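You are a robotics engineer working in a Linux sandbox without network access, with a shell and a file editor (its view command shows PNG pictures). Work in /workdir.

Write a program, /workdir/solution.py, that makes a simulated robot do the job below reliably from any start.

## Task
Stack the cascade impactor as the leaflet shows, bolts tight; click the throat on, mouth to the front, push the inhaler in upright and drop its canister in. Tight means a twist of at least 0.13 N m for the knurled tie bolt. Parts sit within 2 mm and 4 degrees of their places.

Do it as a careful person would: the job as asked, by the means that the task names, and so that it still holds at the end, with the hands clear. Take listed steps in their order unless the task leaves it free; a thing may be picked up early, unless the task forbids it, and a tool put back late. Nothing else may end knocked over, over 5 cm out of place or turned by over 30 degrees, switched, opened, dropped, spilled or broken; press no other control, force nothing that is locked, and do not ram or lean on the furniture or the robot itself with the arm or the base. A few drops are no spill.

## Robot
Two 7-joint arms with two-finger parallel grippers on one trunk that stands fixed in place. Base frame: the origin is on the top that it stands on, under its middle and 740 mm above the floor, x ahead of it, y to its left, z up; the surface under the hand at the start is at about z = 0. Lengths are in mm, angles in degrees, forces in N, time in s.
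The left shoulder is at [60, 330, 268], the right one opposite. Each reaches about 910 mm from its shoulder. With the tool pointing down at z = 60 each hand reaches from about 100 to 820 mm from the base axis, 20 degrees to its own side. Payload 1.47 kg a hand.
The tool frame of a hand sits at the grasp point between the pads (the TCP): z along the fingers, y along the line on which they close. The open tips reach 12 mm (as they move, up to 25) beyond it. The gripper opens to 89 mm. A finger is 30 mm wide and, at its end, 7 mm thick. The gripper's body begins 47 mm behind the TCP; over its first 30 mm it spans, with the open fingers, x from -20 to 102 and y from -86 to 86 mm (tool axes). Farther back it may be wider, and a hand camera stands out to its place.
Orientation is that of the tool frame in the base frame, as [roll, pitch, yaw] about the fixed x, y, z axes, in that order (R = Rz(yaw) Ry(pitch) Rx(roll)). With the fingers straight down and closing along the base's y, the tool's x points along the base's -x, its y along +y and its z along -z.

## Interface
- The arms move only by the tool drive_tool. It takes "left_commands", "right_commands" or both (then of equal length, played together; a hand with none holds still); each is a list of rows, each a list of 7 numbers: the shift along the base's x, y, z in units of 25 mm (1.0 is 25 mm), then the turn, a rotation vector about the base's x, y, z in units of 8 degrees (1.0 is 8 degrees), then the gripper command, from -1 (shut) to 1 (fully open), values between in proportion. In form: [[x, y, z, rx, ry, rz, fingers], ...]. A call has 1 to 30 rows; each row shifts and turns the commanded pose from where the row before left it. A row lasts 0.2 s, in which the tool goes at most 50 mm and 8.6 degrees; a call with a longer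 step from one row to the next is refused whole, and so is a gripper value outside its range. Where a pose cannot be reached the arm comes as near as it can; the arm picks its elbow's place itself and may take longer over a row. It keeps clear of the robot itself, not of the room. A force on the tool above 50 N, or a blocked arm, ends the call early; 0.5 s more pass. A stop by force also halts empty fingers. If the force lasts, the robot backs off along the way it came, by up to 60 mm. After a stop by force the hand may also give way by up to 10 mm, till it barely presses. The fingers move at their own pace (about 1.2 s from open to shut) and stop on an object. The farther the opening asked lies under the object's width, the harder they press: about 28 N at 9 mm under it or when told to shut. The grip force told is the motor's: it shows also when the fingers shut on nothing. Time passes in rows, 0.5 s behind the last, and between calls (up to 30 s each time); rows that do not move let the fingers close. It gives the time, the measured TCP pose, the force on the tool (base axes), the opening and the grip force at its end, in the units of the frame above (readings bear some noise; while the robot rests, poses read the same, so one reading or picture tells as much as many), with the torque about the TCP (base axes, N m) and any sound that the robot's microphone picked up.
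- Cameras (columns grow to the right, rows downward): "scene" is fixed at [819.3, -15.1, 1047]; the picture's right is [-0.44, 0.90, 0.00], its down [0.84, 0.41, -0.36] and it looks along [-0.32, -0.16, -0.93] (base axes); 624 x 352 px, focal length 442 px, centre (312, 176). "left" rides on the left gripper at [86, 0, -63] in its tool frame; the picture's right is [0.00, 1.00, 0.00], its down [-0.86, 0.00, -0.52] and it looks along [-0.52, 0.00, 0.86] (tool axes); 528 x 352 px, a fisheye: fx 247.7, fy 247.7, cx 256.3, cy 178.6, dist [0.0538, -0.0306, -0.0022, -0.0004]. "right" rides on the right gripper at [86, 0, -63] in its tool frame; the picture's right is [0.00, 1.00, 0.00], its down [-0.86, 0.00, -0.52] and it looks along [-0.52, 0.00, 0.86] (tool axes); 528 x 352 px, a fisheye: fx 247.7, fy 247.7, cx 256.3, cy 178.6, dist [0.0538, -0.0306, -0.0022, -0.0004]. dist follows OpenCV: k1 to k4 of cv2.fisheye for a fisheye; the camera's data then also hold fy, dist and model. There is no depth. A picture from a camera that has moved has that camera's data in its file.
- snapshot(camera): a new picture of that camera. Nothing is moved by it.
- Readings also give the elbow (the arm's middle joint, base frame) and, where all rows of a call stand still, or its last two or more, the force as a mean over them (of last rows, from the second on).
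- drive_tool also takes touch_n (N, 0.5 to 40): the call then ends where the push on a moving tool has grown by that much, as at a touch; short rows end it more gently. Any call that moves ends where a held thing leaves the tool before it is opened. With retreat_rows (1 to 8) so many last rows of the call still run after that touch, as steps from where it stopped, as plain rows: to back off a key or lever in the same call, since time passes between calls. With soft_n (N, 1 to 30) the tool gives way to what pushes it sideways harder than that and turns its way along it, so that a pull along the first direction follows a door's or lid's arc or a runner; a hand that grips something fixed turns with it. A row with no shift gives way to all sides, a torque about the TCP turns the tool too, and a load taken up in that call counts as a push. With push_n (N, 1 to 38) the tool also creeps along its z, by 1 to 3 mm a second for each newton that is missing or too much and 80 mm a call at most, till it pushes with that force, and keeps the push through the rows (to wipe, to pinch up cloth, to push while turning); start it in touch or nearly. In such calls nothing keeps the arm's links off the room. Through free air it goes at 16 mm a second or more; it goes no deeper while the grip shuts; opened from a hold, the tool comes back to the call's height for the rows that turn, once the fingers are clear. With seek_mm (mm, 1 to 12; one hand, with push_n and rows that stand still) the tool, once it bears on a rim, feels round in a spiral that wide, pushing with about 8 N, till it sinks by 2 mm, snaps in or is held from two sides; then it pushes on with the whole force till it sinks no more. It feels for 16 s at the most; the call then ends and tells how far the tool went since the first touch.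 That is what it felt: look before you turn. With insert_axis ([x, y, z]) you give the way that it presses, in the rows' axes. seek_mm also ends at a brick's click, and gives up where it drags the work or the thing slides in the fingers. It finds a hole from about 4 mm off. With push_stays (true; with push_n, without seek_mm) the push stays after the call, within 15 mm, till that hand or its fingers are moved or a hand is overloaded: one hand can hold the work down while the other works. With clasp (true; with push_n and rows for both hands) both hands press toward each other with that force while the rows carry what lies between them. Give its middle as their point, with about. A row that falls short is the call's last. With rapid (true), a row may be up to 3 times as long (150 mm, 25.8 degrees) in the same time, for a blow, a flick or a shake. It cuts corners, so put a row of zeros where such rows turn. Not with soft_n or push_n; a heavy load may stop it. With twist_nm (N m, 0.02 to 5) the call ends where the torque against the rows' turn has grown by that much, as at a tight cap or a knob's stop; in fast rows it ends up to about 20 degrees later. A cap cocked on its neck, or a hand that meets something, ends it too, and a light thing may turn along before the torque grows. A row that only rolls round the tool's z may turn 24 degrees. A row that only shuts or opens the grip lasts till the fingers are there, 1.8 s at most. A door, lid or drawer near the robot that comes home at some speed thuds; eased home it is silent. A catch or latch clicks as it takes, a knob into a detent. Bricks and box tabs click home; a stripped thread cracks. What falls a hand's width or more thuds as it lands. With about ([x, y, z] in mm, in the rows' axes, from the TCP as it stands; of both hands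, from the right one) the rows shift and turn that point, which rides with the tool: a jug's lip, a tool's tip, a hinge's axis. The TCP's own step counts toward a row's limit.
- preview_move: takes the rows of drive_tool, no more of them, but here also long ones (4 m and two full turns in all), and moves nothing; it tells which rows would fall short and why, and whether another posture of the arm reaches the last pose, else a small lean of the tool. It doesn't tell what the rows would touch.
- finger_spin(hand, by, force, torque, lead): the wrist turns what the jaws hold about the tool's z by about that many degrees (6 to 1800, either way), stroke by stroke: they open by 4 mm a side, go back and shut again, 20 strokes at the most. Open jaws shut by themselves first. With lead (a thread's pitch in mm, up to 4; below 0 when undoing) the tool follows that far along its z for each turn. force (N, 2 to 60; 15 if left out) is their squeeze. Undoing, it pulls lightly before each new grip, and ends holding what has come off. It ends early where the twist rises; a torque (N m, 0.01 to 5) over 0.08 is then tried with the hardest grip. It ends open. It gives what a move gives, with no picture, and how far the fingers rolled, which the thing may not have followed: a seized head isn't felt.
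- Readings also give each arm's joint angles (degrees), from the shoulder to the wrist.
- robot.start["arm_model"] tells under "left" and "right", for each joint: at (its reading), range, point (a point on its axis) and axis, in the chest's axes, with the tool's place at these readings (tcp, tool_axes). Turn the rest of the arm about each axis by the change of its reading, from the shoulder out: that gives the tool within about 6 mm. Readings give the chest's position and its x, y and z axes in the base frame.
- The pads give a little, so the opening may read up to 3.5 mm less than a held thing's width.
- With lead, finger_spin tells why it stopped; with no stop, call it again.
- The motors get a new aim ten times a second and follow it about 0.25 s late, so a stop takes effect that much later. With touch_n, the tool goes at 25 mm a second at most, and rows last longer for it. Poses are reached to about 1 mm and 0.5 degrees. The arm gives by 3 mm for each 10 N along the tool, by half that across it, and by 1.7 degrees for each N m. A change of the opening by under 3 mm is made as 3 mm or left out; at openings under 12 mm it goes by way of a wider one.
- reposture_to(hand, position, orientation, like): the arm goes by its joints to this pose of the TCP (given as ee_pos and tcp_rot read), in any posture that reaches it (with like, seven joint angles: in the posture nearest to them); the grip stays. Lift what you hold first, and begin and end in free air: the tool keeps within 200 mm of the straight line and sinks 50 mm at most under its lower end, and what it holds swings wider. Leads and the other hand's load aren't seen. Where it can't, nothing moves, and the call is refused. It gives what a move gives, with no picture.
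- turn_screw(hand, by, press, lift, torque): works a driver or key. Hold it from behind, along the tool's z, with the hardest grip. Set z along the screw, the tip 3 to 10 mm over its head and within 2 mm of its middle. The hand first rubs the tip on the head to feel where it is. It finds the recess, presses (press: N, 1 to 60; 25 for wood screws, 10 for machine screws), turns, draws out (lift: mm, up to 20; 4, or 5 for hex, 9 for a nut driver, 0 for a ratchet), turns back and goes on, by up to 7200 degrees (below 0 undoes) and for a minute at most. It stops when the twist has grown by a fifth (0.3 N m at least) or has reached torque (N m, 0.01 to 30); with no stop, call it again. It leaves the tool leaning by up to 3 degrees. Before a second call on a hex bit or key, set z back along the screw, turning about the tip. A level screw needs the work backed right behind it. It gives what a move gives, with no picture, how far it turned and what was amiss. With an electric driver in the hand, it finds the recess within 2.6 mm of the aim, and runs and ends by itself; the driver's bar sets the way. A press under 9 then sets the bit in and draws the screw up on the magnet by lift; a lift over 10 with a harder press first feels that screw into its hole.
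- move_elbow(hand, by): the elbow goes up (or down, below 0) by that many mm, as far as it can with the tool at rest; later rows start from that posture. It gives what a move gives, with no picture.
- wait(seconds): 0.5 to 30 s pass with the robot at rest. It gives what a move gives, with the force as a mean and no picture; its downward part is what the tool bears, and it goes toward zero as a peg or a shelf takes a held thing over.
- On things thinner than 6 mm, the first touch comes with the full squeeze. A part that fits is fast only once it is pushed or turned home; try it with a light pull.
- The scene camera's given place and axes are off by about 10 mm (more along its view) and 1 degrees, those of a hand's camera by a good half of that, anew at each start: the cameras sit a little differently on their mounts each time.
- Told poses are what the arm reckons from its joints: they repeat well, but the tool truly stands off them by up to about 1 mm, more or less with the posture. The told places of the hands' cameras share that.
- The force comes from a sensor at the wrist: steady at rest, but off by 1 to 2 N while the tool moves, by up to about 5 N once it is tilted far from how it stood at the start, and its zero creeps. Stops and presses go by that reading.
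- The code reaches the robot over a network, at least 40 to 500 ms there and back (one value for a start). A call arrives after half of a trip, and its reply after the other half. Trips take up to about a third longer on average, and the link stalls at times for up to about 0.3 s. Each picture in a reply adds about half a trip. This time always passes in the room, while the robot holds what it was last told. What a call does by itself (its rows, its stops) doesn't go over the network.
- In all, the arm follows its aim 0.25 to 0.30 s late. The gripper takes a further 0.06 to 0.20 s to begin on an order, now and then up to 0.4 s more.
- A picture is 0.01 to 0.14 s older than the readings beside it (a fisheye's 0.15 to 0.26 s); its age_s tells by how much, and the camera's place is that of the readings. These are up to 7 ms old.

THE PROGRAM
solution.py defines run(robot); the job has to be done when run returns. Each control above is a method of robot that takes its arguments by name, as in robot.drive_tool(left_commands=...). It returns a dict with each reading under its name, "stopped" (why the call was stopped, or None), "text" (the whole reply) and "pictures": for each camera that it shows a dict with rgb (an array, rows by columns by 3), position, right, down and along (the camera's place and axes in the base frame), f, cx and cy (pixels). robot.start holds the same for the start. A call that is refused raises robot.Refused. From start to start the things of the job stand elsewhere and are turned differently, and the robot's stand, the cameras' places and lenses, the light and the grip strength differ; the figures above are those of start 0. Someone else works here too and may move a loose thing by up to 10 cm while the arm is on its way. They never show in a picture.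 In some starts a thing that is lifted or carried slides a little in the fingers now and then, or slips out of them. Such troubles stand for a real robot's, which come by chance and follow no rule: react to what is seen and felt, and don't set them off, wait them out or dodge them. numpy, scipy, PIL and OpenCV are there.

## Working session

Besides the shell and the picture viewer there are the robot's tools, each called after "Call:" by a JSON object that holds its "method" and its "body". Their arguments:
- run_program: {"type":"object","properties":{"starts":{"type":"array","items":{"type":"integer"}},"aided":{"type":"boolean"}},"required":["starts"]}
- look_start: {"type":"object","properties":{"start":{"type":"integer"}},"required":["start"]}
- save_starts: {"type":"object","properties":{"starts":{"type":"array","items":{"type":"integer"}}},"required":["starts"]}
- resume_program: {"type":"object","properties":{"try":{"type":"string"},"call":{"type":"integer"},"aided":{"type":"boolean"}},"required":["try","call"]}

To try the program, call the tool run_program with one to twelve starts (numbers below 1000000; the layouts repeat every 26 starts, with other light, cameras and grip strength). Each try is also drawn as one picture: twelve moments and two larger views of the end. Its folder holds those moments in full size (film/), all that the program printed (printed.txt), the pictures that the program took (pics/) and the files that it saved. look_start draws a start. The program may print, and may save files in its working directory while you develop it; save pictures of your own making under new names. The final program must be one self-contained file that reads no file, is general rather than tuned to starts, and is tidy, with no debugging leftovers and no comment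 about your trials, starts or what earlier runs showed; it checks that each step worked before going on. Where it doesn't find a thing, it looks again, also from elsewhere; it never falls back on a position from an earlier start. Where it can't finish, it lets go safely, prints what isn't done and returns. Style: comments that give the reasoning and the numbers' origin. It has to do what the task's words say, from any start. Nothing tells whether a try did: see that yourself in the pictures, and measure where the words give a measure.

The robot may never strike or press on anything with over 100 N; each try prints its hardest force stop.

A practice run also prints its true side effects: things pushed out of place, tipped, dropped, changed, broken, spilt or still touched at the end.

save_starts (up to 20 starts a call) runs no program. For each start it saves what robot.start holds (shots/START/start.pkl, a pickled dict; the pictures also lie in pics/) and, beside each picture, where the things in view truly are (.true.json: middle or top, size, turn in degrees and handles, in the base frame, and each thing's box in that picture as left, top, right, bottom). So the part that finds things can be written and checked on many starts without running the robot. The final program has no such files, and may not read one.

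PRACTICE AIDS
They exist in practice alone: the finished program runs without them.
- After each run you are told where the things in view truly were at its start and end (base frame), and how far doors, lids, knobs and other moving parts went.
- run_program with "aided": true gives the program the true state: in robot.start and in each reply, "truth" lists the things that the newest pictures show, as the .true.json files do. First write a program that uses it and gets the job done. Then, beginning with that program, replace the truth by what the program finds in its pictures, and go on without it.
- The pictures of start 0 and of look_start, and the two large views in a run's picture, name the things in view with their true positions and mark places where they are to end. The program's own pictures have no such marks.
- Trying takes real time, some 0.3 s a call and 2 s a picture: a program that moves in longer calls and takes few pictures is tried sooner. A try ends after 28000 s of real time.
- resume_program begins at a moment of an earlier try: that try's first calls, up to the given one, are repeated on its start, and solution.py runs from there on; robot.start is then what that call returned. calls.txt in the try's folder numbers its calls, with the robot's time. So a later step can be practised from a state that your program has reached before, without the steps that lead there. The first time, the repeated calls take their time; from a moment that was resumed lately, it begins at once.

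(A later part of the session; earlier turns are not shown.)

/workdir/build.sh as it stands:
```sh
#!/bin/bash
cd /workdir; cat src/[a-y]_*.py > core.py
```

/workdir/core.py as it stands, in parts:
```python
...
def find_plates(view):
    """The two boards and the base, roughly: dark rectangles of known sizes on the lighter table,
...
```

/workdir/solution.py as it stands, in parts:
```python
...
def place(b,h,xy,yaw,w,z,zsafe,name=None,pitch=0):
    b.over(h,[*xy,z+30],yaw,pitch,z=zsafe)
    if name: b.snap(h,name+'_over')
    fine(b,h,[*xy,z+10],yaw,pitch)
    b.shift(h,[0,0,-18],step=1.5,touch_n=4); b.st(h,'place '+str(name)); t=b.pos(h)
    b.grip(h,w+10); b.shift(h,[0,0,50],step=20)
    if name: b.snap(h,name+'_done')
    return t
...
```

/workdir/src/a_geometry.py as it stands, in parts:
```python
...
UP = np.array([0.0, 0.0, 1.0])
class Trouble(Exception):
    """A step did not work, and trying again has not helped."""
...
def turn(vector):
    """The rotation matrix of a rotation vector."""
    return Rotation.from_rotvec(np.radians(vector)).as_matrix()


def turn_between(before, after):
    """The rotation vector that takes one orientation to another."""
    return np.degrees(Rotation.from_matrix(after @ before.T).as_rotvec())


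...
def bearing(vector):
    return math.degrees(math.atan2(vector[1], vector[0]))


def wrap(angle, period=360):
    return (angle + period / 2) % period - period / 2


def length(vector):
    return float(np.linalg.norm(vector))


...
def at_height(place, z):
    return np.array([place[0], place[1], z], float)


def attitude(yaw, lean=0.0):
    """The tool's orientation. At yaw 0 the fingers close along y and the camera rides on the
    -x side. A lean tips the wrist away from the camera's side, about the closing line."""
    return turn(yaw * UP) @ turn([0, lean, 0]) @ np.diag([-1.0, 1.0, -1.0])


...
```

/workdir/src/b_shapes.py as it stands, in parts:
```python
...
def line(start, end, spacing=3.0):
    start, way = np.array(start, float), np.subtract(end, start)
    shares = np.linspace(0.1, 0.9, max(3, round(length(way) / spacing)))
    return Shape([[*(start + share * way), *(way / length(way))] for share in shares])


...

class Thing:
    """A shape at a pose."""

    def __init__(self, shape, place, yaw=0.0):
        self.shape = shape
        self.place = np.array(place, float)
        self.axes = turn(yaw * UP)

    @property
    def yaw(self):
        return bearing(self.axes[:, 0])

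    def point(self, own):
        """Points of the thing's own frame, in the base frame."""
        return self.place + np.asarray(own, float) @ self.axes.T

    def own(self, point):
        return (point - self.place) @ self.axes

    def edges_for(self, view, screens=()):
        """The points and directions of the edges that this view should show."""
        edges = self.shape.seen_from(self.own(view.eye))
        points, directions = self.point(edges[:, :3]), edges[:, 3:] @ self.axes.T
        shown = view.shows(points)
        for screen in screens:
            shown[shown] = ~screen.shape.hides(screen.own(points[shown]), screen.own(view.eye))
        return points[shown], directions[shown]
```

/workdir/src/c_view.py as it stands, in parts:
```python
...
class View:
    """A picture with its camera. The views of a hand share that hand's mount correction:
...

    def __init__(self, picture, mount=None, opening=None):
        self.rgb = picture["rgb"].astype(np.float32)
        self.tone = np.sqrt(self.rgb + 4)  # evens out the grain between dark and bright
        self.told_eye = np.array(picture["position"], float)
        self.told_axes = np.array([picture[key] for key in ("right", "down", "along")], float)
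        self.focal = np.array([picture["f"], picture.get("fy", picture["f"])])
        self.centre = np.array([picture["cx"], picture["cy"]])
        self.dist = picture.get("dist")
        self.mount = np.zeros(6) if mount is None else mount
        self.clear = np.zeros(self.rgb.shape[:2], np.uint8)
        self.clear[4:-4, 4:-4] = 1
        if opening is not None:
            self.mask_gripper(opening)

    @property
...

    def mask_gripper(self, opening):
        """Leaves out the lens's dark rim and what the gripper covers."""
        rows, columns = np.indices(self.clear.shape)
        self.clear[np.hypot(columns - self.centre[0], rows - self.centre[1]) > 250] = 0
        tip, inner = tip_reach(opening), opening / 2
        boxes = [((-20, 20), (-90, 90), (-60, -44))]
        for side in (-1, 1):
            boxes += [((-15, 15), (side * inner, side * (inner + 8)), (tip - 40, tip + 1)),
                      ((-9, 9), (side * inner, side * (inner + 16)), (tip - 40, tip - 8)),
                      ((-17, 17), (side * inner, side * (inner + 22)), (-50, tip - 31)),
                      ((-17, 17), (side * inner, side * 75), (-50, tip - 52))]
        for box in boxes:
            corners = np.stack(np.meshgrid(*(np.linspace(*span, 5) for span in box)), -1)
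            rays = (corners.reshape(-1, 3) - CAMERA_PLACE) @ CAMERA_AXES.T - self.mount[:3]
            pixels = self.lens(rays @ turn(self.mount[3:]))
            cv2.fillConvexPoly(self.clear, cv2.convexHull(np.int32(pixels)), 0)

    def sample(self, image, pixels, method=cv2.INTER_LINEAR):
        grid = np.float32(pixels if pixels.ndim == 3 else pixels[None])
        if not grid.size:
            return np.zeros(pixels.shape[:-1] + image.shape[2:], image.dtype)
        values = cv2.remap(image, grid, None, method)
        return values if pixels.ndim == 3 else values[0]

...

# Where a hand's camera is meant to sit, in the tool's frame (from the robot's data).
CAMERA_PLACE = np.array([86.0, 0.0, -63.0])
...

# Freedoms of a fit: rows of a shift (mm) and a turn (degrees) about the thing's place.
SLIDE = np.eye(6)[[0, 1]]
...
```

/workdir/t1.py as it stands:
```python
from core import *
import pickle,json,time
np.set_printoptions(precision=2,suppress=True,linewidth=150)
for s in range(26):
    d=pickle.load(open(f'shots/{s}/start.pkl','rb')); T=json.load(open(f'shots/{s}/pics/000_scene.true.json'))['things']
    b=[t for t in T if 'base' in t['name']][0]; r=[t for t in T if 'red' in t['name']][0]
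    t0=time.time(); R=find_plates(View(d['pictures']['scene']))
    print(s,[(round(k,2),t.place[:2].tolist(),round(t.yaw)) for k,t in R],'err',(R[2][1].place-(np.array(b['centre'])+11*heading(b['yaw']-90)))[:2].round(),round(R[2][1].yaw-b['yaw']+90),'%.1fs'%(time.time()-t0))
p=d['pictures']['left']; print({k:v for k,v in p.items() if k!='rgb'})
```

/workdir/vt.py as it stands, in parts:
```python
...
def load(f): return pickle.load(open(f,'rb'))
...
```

```bash
cd /workdir && python3 - <<'E'
import re
s=open('src/c_view.py').read()
s=s.replace('''    def __init__(self, picture, mount=None, opening=None):''','''    def __init__(self, picture, mount=None):''')
s=s.replace('''        if opening is not None:
            self.mask_gripper(opening)
''','')
old=s[s.index('    def mask_gripper'):s.index('    def sample')]
new='''    def mask_gripper(self, tool, opening):
        """Leaves out the lens's dark rim and what the fingers cover."""
        rows, columns = np.indices(self.clear.shape)
        self.clear[np.hypot(columns - self.centre[0], rows - self.centre[1]) > 250] = 0
        for box in finger_boxes(opening):
            pixels = self.pixels(tool.point(lattice(box, 5)))
            cv2.fillConvexPoly(self.clear, cv2.convexHull(np.int32(pixels)), 0)

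'''
s=s.replace(old,new)
old=s[s.index("# Where a hand's camera is meant"):s.index('# Freedoms of a fit')]
s=s.replace(old,'')
open('src/c_view.py','w').write(s)
s=open('src/b_shapes.py').read()
old=s[s.index('class Thing:'):s.index('    def edges_for')]
new='''class Thing(Pose):
    """A shape at a pose."""

    def __init__(self, shape, place, yaw=0.0):
        super().__init__(place, turn(yaw * UP))
        self.shape = shape

'''
s=s.replace(old,new)
open('src/b_shapes.py','w').write(s)
s=open('src/a_geometry.py').read()
old=s[s.index('def attitude'):]
new='''def lattice(box, count):
    """Points spread through a box that is given by its three spans."""
    return np.stack(np.meshgrid(*(np.linspace(*span, count) for span in box)), -1).reshape(-1, 3)


class Pose:
    def __init__(self, place, axes):
        self.place, self.axes = np.array(place, float), np.array(axes, float)

    @property
    def yaw(self):
        return bearing(self.axes[:, 1]) - 90

    def point(self, own):
        """Points of this pose's own frame, in the base frame."""
        return self.place + np.asarray(own, float) @ self.axes.T

    def own(self, point):
        return (point - self.place) @ self.axes

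    def shifted(self, way):
        return Pose(self.place + way, self.axes)


# ---------------------------------------------------------------------------
# The gripper
# ---------------------------------------------------------------------------

FULL_OPENING = 88.8


def attitude(yaw, lean=0.0):
    """The tool's orientation. At yaw 0 the fingers close along y and the camera rides on the
    -x side. A lean tips the wrist away from the camera's side, about the closing line."""
    return turn(yaw * UP) @ turn([0, lean, 0]) @ np.diag([-1.0, 1.0, -1.0])


def tip_reach(opening):
    """How far the fingertips stand beyond the TCP: the fingers swing on an arc (measured)."""
    return float(np.interp(opening, [0, 10, 20, 28, 36, 54, 70, 89],
                           [24.4, 25.0, 25.2, 25.1, 24.4, 22.1, 18.7, 12.3]))


def finger_boxes(opening):
    """The blade, rib, knuckle and link of each finger, as spans along the tool's axes."""
    tip, inner = tip_reach(opening), opening / 2
    boxes = []
    for side in (-1, 1):
        boxes += [((-15, 15), (side * inner, side * (inner + 8)), (tip - 40, tip + 1)),
                  ((-9, 9), (side * inner, side * (inner + 16)), (tip - 40, tip - 8)),
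                  ((-17, 17), (side * inner, side * (inner + 22)), (-50, tip - 31)),
                  ((-17, 17), (side * inner, side * 75), (-50, tip - 52))]
    return boxes
'''
s=s.replace(old,new)
open('src/a_geometry.py','w').write(s)
E
cat > src/e_arm.py <<'E'


# ---------------------------------------------------------------------------
# An arm
# ---------------------------------------------------------------------------

class Arm:
    """The readings, the camera and the moves of one arm."""

    def __init__(self, robot, side):
        self.robot, self.side, self.reply = robot, side, robot.start
        self.sign = 1 if side == "left" else -1
        self.shoulder = np.array(robot.start["chest position"]) + [60, 330 * self.sign, 0]
        self.asked = FULL_OPENING
        self.mount = np.zeros(6)

    def reading(self, name):
        return np.array(self.reply[f"{self.side}_{name}"], float)

    @property
    def tool(self):
        axes = Rotation.from_euler("xyz", self.reading("tcp_rot"), degrees=True).as_matrix()
        return Pose(self.reading("ee_pos"), axes)

    @property
    def opening(self):
        return float(self.reading("opening"))

    def outward_yaw(self, place):
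        """The yaw with the camera on the far side; the wrist rolls as far either way from it."""
        return bearing(place - self.shoulder) + 180

    def roll(self, pose):
        return wrap(pose.yaw - self.outward_yaw(pose.place))

    def spare_reach(self, pose):
        """The wrist's joint lies 247 mm behind the TCP and 76 mm aside, and the elbow is straight
        when it is 649 mm from the shoulder (from the arm's model)."""
        way = pose.point([0, 0, -246.8]) - self.shoulder
        along = way @ pose.axes[:, 2]
        return 649 - math.hypot(along, math.sqrt(way @ way - along ** 2) - 76)

    def look(self):
        self.reply = self.robot.snapshot(camera=self.side)
        view = View(self.reply["pictures"][self.side], self.mount)
        view.mask_gripper(self.tool, self.opening)
        return view

    def drive(self, steps, **options):
        """Plays rows of a shift and a turn each. Returns why they were stopped, if they were."""
        fingers = 2 * self.asked / FULL_OPENING - 1
        rows = [[*map(float, step / [25, 25, 25, 8, 8, 8]), fingers] for step in np.array(steps)]
        for first in range(0, len(rows), 30):
            commands = {f"{self.side}_commands": rows[first:first + 30]}
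            self.reply = self.robot.drive_tool(**commands, **options)
            if self.reply["stopped"]:
                break
        return self.reply["stopped"]

    def stand(self, rows=1, **options):
        return self.drive(np.zeros((rows, 6)), **options)

    def set_opening(self, opening):
        self.asked = opening
        self.stand()

    def shift(self, way, pace=30.0, **options):
        count = max(1, math.ceil(length(way) / pace))
        return self.drive([[*np.divide(way, count), 0, 0, 0]] * count, **options)

    def move(self, goal, pace=40.0, **options):
        """Goes along a straight line, pace mm a row, rolling the way that the wrist has room."""
        tool = self.tool
        guess = self.outward_yaw(tool.place) + self.sign * self.reading("joint angles")[6]
        start_yaw = guess + wrap(tool.yaw - guess)
        swing = self.outward_yaw(goal.place) + self.roll(goal) - start_yaw
        upright = turn(-start_yaw * UP) @ tool.axes
        tilt = turn_between(upright, turn(-goal.yaw * UP) @ goal.axes)
        way = goal.place - tool.place
        count = max(1, math.ceil(max(length(way) / pace, math.hypot(swing, length(tilt)) / 8.2)))
        axes = [turn((start_yaw + share * swing) * UP) @ turn(share * tilt) @ upright
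                for share in np.linspace(0, 1, count + 1)]
        return self.drive([[*way / count, *turn_between(*pair)] for pair in zip(axes, axes[1:])],
                          **options)

    def go(self, goal, within=4.0, pace=40.0):
        """Moves through free air, and makes sure of having arrived."""
        for _ in range(3):
            stopped = self.move(goal, pace)
            if stopped:
                raise Trouble(f"the {self.side} arm was stopped: {stopped}")
            miss = length(goal.place - self.tool.place)
            askew = length(turn_between(self.tool.axes, goal.axes))
            if miss < within and askew < max(within, 0.6):
                return
        if miss > within + 1.5 or askew > within + 1.5:
            raise Trouble(f"the {self.side} arm does not reach {goal.place.round()}")

    def rise(self, z, pace=30.0):
        if self.tool.place[2] < z - 2:
            self.shift((z - self.tool.place[2]) * UP, pace)

    def travel(self, goal, z):
        """Up to a height, across, and down to the goal."""
        self.rise(z)
        self.go(Pose(at_height(goal.place, max(z, goal.place[2])), goal.axes))
        if goal.place[2] < z - 2:
            self.go(goal)
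E
cat > dev.py <<'E'


# ---- development harness (not part of the final program) ----
import pickle as _pickle, os as _os, time as _time, glob as _glob
np.set_printoptions(precision=2, suppress=True, linewidth=170)


def _pack(reply):
    r = dict(reply)
    r["pictures"] = {c: {**p, "rgb": cv2.imencode(".png", p["rgb"])[1]} for c, p in (reply.get("pictures") or {}).items()}
    return r


def _unpack(reply):
    r = dict(reply)
    r["pictures"] = {c: {**p, "rgb": cv2.imdecode(p["rgb"], cv2.IMREAD_COLOR)} for c, p in reply["pictures"].items()}
    return r


def load_log(path):
    out = []
    with open(path, "rb") as f:
        while True:
            try:
                out.append(_pickle.load(f))
            except EOFError:
                return out


class EndOfLog(BaseException):
    pass


class Recorder:
    """Logs all calls; plays an earlier log first, if given."""

    def __init__(self, robot, played=None, path="log.pkl"):
        self.robot, self.played, self.n = robot, played or [], 0
        self.Refused = robot.Refused if robot else ValueError
        self.file = open(path, "wb") if path else None
        self.start = _unpack(self.played[0][2]) if played else robot.start
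        self.last = self.start
        self.write("start", {}, self.start)

    def write(self, name, args, reply):
        if self.file:
            _pickle.dump((name, args, _pack(reply)), self.file)
            self.file.flush()

    def __getattr__(self, name):
        def call(**args):
            self.n += 1
            if self.n < len(self.played):
                was, old, reply = self.played[self.n]
                if was != name or [k for k in old if "commands" in k] != [k for k in args if "commands" in k]:
                    print("REPLAY DIFFERS at", self.n, was, list(old), name, list(args))
                    raise EndOfLog()
                reply = _unpack(reply)
            elif self.robot is None:
                raise EndOfLog()
            else:
                reply = getattr(self.robot, name)(**args)
            self.write(name, args, reply)
            self.last = reply
            return reply
        return call


_run = run
RESUME = None


def run(robot):
    global REC
    t = _time.time()
    REC = Recorder(robot, load_log(RESUME[0])[:RESUME[1] + 1] if RESUME else None)
    try:
        _run(REC)
    finally:
        print("calls", REC.n, "clock", REC.last["clock"], "real", round(_time.time() - t), "cpu", round(_time.process_time()))
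E
cat > exp1.py <<'E'

def run(robot):
    import os
    print(os.getcwd(), os.path.exists('/workdir/core.py'))
    arms = [Arm(robot, s) for s in ("left", "right")]
    plates = [t for _, t in find_plates(View(robot.start["pictures"]["scene"]))]
    base = plates[2]
    boards = sorted(plates[:2], key=lambda b: -b.place[1])
    park = {"left": (330, 330, 300), "right": (430, -430, 330)}
    r = arms[1]
    p = np.array(park["right"], float); r.travel(Pose(p, attitude(r.outward_yaw(p) + 60 * np.sign(-r.reading("joint angles")[6]))), 330)
    for arm, board in zip(arms, boards):
        sg = np.sign(arm.sign * arm.reading("joint angles")[6])
        for roll, z in ((110, 250), (0, 235), (-110, 220)):
            p = at_height(board.place, z)
            try:
                arm.travel(Pose(p, attitude(arm.outward_yaw(p) + sg * roll)), 0)
            except Trouble as e:
                print(e)
            print(arm.side, roll * sg, arm.tool.place - p, arm.reading("joint angles"), arm.reading("elbow"), round(arm.spare_reach(arm.tool)))
            arm.look()
        for roll, z in ((-70, 110), (70, 110)):
            p = at_height(base.place, z)
            try:
                arm.travel(Pose(p, attitude(arm.outward_yaw(p) + sg * roll)), 220 if roll < 0 else 0)
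            except Trouble as e:
                print(e)
            print(arm.side, roll * sg, arm.tool.place - p, arm.reading("joint angles"), arm.reading("elbow"), round(arm.spare_reach(arm.tool)))
            arm.look()
        p = np.array(park[arm.side], float)
        arm.travel(Pose(p, attitude(arm.outward_yaw(p))), 250)
    robot.snapshot(camera="scene")
E
./build.sh; cat core.py exp1.py dev.py > solution.py; python3 -c "import solution"; python3 t1.py | tail -3
```

```text
24 [(0.75, [522.0, -348.0], 6), (0.69, [538.0, 128.0], 9), (1.01, [502.0, -124.0], 0)] err [ -1. -10.] -2 0.7s
25 [(0.75, [530.0, -340.0], 0), (0.59, [534.0, 148.0], 3), (0.89, [510.0, -100.0], 18)] err [-9. 13.] 0 0.7s
{'position': array([230.4,  51.5, 437.2]), 'right': array([-0.,  1., -0.]), 'down': array([0.86, 0.  , 0.52]), 'along': array([ 0.52, -0.  , -0.86]), 'f': 247.7, 'cx': 256.3, 'cy': 178.6, 'fy': 247.7, 'dist': array([ 0.05, -0.03, -0.  , -0.  ]), 'model': 'fisheye', 'age_s': 0.257}
```

Call:
{"method": "run_program", "body": {"starts": [0,6,11,17]}}

```text
start 0: the program crashed; ended at 8 s after 3 calls; force stops 0; side effects: none; picture: runs/017_start0/film.png
truly, at the start (base frame, mm): impactor base middle [529.0, -98.0, 26.0], turned 75.0 degrees; black filter cassette middle [624.0, 190.0, 14.0], turned 95.0 degrees; purple impactor stage middle [448.0, -441.0, 19.0], turned 95.0 degrees; collection cup middle [629.0, 122.0, 14.0], turned 95.0 degrees; blue impactor stage middle [535.0, -433.0, 19.0], turned 95.0 degrees; collection cup middle [635.0, 55.0, 14.0], turned 95.0 degrees; green impactor stage middle [440.0, -355.0, 19.0], turned 95.0 degrees; collection cup middle [606.0, -256.0, 14.0], turned 95.0 degrees; yellow impactor stage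 middle [520.0, -262.0, 19.0], turned 95.0 degrees; collection cup middle [614.0, -340.0, 14.0], turned 95.0 degrees; orange impactor stage middle [433.0, -270.0, 19.0], turned 95.0 degrees; collection cup middle [621.0, -425.0, 14.0], turned 95.0 degrees; red impactor stage middle [527.0, -348.0, 19.0], turned 95.0 degrees; inlet cone middle [459.0, 77.0, 26.0], turned 95.0 degrees; test inhaler middle [557.0, 61.0, 36.0], turned 95.0 degrees; test canister middle [553.0, 158.0, 36.0], turned 95.0 degrees
truly, at the end (base frame, mm): impactor base middle [529.0, -98.0, 26.0], turned 75.0 degrees; black filter cassette middle [624.0, 190.0, 14.0], turned 95.0 degrees; purple impactor stage middle [448.0, -441.0, 19.0], turned 95.0 degrees; collection cup middle [629.0, 122.0, 14.0], turned 95.0 degrees; blue impactor stage middle [535.0, -433.0, 19.0], turned 95.0 degrees; collection cup middle [635.0, 55.0, 14.0], turned 95.0 degrees; green impactor stage middle [440.0, -355.0, 19.0], turned 95.0 degrees; collection cup middle [606.0, -256.0, 14.0], turned 95.0 degrees; yellow impactor stage middle [520.0, -262.0, 19.0], turned 95.0 degrees; collection cup middle [614.0, -340.0, 14.0], turned 95.0 degrees; orange impactor stage middle [433.0, -270.0, 19.0], turned 95.0 degrees; collection cup middle [621.0, -425.0, 14.0], turned 95.0 degrees; red impactor stage middle [527.0, -348.0, 19.0], turned 95.0 degrees; inlet cone middle [459.0, 77.0, 26.0], turned 95.0 degrees; test inhaler middle [557.0, 61.0, 36.0], turned 95.0 degrees; test canister middle [553.0, 158.0, 36.0], turned 95.0 degrees
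/workdir/runs/017_start0 True
left -110.0 [ 0.3 -0.1  0.3] [  17.4    7.1    5.7  104.7   -0.6   68.4 -109.5] [142.9 299.  552.1] 157
Traceback (most recent call last):
  File "solution.py", line 671, in run
    _run(REC)
    ~~~~^^^^^
  File "solution.py", line 582, in run
    arm.look()
    ~~~~~~~~^^
  File "solution.py", line 499, in look
    view.mask_gripper(self.tool, self.opening)
                      ^^^^^^^^^
  File "solution.py", line 475, in tool
    axes = Rotation.from_euler("xyz", self.reading("tcp_rot"), degrees=True).as_matrix()
                                      ~~~~~~~~~~~~^^^^^^^^^^^
  File "solution.py", line 471, in reading
    return np.array(self.reply[f"{self.side}_{name}"], float)
                    ~~~~~~~~~~^^^^^^^^^^^^^^^^^^^^^^^
KeyError: 'left_tcp_rot'

During handling of the above exception, another exception occurred:

Traceback (most recent call last):
  File "solution.py", line 673, in run
    print("calls", REC.n, "clock", REC.last["clock"], "real", round(_time.time() - t), "cpu", round(_time.process_time()))
                                   ~~~~~~~~^^^^^^^^^
KeyError: 'clock'

start 6: the program crashed; ended at 7 s after 4 calls; force stops 0; side effects: none; picture: runs/017_start6/film.png
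truly, at the start (base frame, mm): impactor base middle [361.0, -99.0, 26.0], turned 138.0 degrees; black filter cassette middle [242.0, 154.0, 14.0], turned 135.0 degrees; purple impactor stage middle [550.0, -414.0, 19.0], turned 132.0 degrees; collection cup middle [290.0, 106.0, 14.0], turned 135.0 degrees; blue impactor stage middle [615.0, -356.0, 19.0], turned 132.0 degrees; collection cup middle [338.0, 58.0, 14.0], turned 135.0 degrees; green impactor stage middle [492.0, -350.0, 19.0], turned 132.0 degrees; collection cup middle [564.0, -171.0, 14.0], turned 132.0 degrees; yellow impactor stage middle [499.0, -228.0, 19.0], turned 132.0 degrees; collection cup middle [621.0, -234.0, 14.0], turned 132.0 degrees; orange impactor stage middle [435.0, -287.0, 19.0], turned 132.0 degrees; collection cup middle [678.0, -297.0, 14.0], turned 132.0 degrees; red impactor stage middle [557.0, -292.0, 19.0], turned 132.0 degrees; inlet cone middle [190.0, -39.0, 26.0], turned 135.0 degrees; test inhaler middle [274.0, 13.0, 36.0], turned 135.0 degrees; test canister middle [209.0, 84.0, 36.0], turned 135.0 degrees
truly, at the end (base frame, mm): impactor base middle [361.0, -99.0, 26.0], turned 138.0 degrees; black filter cassette middle [242.0, 154.0, 14.0], turned 135.0 degrees; purple impactor stage middle [550.0, -414.0, 19.0], turned 132.0 degrees; collection cup middle [290.0, 106.0, 14.0], turned 135.0 degrees; blue impactor stage middle [615.0, -356.0, 19.0], turned 132.0 degrees; collection cup middle [338.0, 58.0, 14.0], turned 135.0 degrees; green impactor stage middle [492.0, -350.0, 19.0], turned 132.0 degrees; collection cup middle [564.0, -171.0, 14.0], turned 132.0 degrees; yellow impactor stage middle [499.0, -228.0, 19.0], turned 132.0 degrees; collection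 cup middle [621.0, -234.0, 14.0], turned 132.0 degrees; orange impactor stage middle [435.0, -287.0, 19.0], turned 132.0 degrees; collection cup middle [678.0, -297.0, 14.0], turned 132.0 degrees; red impactor stage middle [557.0, -292.0, 19.0], turned 132.0 degrees; inlet cone middle [190.0, -39.0, 26.0], turned 135.0 degrees; test inhaler middle [274.0, 13.0, 36.0], turned 135.0 degrees; test canister middle [209.0, 84.0, 36.0], turned 135.0 degrees
/workdir/runs/017_start6 True
left -110.0 [-0.1  0.3  0.3] [  41.   -30.9   16.3  140.7    8.8   69.3 -118. ] [-31.1 388.9 545. ] 311
Traceback (most recent call last):
  File "solution.py", line 671, in run
    _run(REC)
    ~~~~^^^^^
  File "solution.py", line 582, in run
    arm.look()
    ~~~~~~~~^^
  File "solution.py", line 499, in look
    view.mask_gripper(self.tool, self.opening)
                      ^^^^^^^^^
  File "solution.py", line 475, in tool
    axes = Rotation.from_euler("xyz", self.reading("tcp_rot"), degrees=True).as_matrix()
                                      ~~~~~~~~~~~~^^^^^^^^^^^
  File "solution.py", line 471, in reading
    return np.array(self.reply[f"{self.side}_{name}"], float)
                    ~~~~~~~~~~^^^^^^^^^^^^^^^^^^^^^^^
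KeyError: 'left_tcp_rot'

During handling of the above exception, another exception occurred:

Traceback (most recent call last):
  File "solution.py", line 673, in run
    print("calls", REC.n, "clock", REC.last["clock"], "real", round(_time.time() - t), "cpu", round(_time.process_time()))
                                   ~~~~~~~~^^^^^^^^^
KeyError: 'clock'

start 11: the program crashed; ended at 7 s after 3 calls; force stops 0; side effects: none; picture: runs/017_start11/film.png
truly, at the start (base frame, mm): impactor base middle [380.0, -105.0, 26.0], turned 149.0 degrees; black filter cassette middle [244.0, 155.0, 14.0], turned 134.0 degrees; purple impactor stage middle [552.0, -425.0, 19.0], turned 139.0 degrees; collection cup middle [292.0, 106.0, 14.0], turned 134.0 degrees; blue impactor stage middle [609.0, -360.0, 19.0], turned 139.0 degrees; collection cup middle [339.0, 57.0, 14.0], turned 134.0 degrees; green impactor stage middle [487.0, -368.0, 19.0], turned 139.0 degrees; collection cup middle [538.0, -181.0, 14.0], turned 139.0 degrees; yellow impactor stage middle [479.0, -246.0, 19.0], turned 139.0 degrees; collection cup middle [601.0, -237.0, 14.0], turned 139.0 degrees; orange impactor stage middle [422.0, -312.0, 19.0], turned 139.0 degrees; collection cup middle [665.0, -293.0, 14.0], turned 139.0 degrees; red impactor stage middle [544.0, -303.0, 19.0], turned 139.0 degrees; inlet cone middle [189.0, -37.0, 26.0], turned 134.0 degrees; test inhaler middle [275.0, 13.0, 36.0], turned 134.0 degrees; test canister middle [210.0, 86.0, 36.0], turned 134.0 degrees
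truly, at the end (base frame, mm): impactor base middle [380.0, -105.0, 26.0], turned 149.0 degrees; black filter cassette middle [244.0, 155.0, 14.0], turned 134.0 degrees; purple impactor stage middle [552.0, -425.0, 19.0], turned 139.0 degrees; collection cup middle [292.0, 106.0, 14.0], turned 134.0 degrees; blue impactor stage middle [609.0, -360.0, 19.0], turned 139.0 degrees; collection cup middle [339.0, 57.0, 14.0], turned 134.0 degrees; green impactor stage middle [487.0, -368.0, 19.0], turned 139.0 degrees; collection cup middle [538.0, -181.0, 14.0], turned 139.0 degrees; yellow impactor stage middle [479.0, -246.0, 19.0], turned 139.0 degrees; collection cup middle [601.0, -237.0, 14.0], turned 139.0 degrees; orange impactor stage middle [422.0, -312.0, 19.0], turned 139.0 degrees; collection cup middle [665.0, -293.0, 14.0], turned 139.0 degrees; red impactor stage middle [544.0, -303.0, 19.0], turned 139.0 degrees; inlet cone middle [189.0, -37.0, 26.0], turned 134.0 degrees; test inhaler middle [275.0, 13.0, 36.0], turned 134.0 degrees; test canister middle [210.0, 86.0, 36.0], turned 134.0 degrees
/workdir/runs/017_start11 True
left -110.0 [ 0.   0.4 -1.1] [  34.8  -37.3   21.8  143.9   13.6   71.6 -123.4] [-64.9 393.  530.9] 328
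Traceback (most recent call last):
  File "solution.py", line 671, in run
    _run(REC)
    ~~~~^^^^^
  File "solution.py", line 582, in run
    arm.look()
    ~~~~~~~~^^
  File "solution.py", line 499, in look
    view.mask_gripper(self.tool, self.opening)
                      ^^^^^^^^^
  File "solution.py", line 475, in tool
    axes = Rotation.from_euler("xyz", self.reading("tcp_rot"), degrees=True).as_matrix()
                                      ~~~~~~~~~~~~^^^^^^^^^^^
  File "solution.py", line 471, in reading
    return np.array(self.reply[f"{self.side}_{name}"], float)
                    ~~~~~~~~~~^^^^^^^^^^^^^^^^^^^^^^^
KeyError: 'left_tcp_rot'

During handling of the above exception, another exception occurred:

Traceback (most recent call last):
  File "solution.py", line 673, in run
    print("calls", REC.n, "clock", REC.last["clock"], "real", round(_time.time() - t), "cpu", round(_time.process_time()))
                                   ~~~~~~~~^^^^^^^^^
KeyError: 'clock'

start 17: the program crashed; ended at 7 s after 3 calls; force stops 0; side effects: none; picture: runs/017_start17/film.png
truly, at the start (base frame, mm): impactor base middle [520.0, 15.0, 26.0], turned 104.0 degrees; black filter cassette middle [590.0, 286.0, 14.0], turned 91.0 degrees; purple impactor stage middle [457.0, -321.0, 19.0], turned 92.0 degrees; collection cup middle [591.0, 218.0, 14.0], turned 91.0 degrees; blue impactor stage middle [544.0, -319.0, 19.0], turned 92.0 degrees; collection cup middle [593.0, 150.0, 14.0], turned 91.0 degrees; green impactor stage middle [454.0, -236.0, 19.0], turned 92.0 degrees; collection cup middle [625.0, -145.0, 14.0], turned 92.0 degrees; yellow impactor stage middle [538.0, -147.0, 19.0], turned 92.0 degrees; collection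 cup middle [628.0, -230.0, 14.0], turned 92.0 degrees; orange impactor stage middle [451.0, -150.0, 19.0], turned 92.0 degrees; collection cup middle [631.0, -315.0, 14.0], turned 92.0 degrees; red impactor stage middle [541.0, -233.0, 19.0], turned 92.0 degrees; inlet cone middle [419.0, 182.0, 26.0], turned 91.0 degrees; test inhaler middle [516.0, 161.0, 36.0], turned 91.0 degrees; test canister middle [517.0, 259.0, 36.0], turned 91.0 degrees
truly, at the end (base frame, mm): impactor base middle [520.0, 15.0, 26.0], turned 104.0 degrees; black filter cassette middle [590.0, 286.0, 14.0], turned 91.0 degrees; purple impactor stage middle [457.0, -321.0, 19.0], turned 92.0 degrees; collection cup middle [591.0, 218.0, 14.0], turned 91.0 degrees; blue impactor stage middle [544.0, -319.0, 19.0], turned 92.0 degrees; collection cup middle [593.0, 150.0, 14.0], turned 91.0 degrees; green impactor stage middle [454.0, -236.0, 19.0], turned 92.0 degrees; collection cup middle [625.0, -145.0, 14.0], turned 92.0 degrees; yellow impactor stage middle [538.0, -147.0, 19.0], turned 92.0 degrees; collection cup middle [628.0, -230.0, 14.0], turned 92.0 degrees; orange impactor stage middle [451.0, -150.0, 19.0], turned 92.0 degrees; collection cup middle [631.0, -315.0, 14.0], turned 92.0 degrees; red impactor stage middle [541.0, -233.0, 19.0], turned 92.0 degrees; inlet cone middle [419.0, 182.0, 26.0], turned 91.0 degrees; test inhaler middle [516.0, 161.0, 36.0], turned 91.0 degrees; test canister middle [517.0, 259.0, 36.0], turned 91.0 degrees
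/workdir/runs/017_start17 True
left -110.0 [ 0.   0.6 -0.9] [  46.3   -7.3  -30.4  120.3   -4.    66.3 -106.7] [ 84.1 343.2 564.1] 219
Traceback (most recent call last):
  File "solution.py", line 671, in run
    _run(REC)
    ~~~~^^^^^
  File "solution.py", line 582, in run
    arm.look()
    ~~~~~~~~^^
  File "solution.py", line 499, in look
    view.mask_gripper(self.tool, self.opening)
                      ^^^^^^^^^
  File "solution.py", line 475, in tool
    axes = Rotation.from_euler("xyz", self.reading("tcp_rot"), degrees=True).as_matrix()
                                      ~~~~~~~~~~~~^^^^^^^^^^^
  File "solution.py", line 471, in reading
    return np.array(self.reply[f"{self.side}_{name}"], float)
                    ~~~~~~~~~~^^^^^^^^^^^^^^^^^^^^^^^
KeyError: 'left_tcp_rot'

During handling of the above exception, another exception occurred:

Traceback (most recent call last):
  File "solution.py", line 673, in run
    print("calls", REC.n, "clock", REC.last["clock"], "real", round(_time.time() - t), "cpu", round(_time.process_time()))
                                   ~~~~~~~~^^^^^^^^^
KeyError: 'clock'
```

```bash
cd /workdir && python3 - <<'E'
s=open('src/e_arm.py').read()
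s=s.replace('''        self.reply = self.robot.snapshot(camera=self.side)
        view = View(self.reply["pictures"][self.side], self.mount)
''','''        view = View(self.robot.snapshot(camera=self.side)["pictures"][self.side], self.mount)
''')
open('src/e_arm.py','w').write(s)
s=open('dev.py').read()
s=s.replace("            self.last = reply\n","            self.last = {**self.last, **reply}\n")
open('dev.py','w').write(s)
s=open('exp1.py').read()
s=s.replace('''            print(arm.side, roll * sg, arm.tool.place - p, arm.reading("joint angles"), arm.reading("elbow"), round(arm.spare_reach(arm.tool)))
''','''            print(arm.side[0], round(arm.roll(arm.tool)), arm.reading("joint angles")[6], end="; ")
''').replace("    print(os.getcwd(), os.path.exists('/workdir/core.py'))\n","")
open('exp1.py','w').write(s)
E
./build.sh; cat core.py exp1.py dev.py > solution.py
```

```text
(no output)
```

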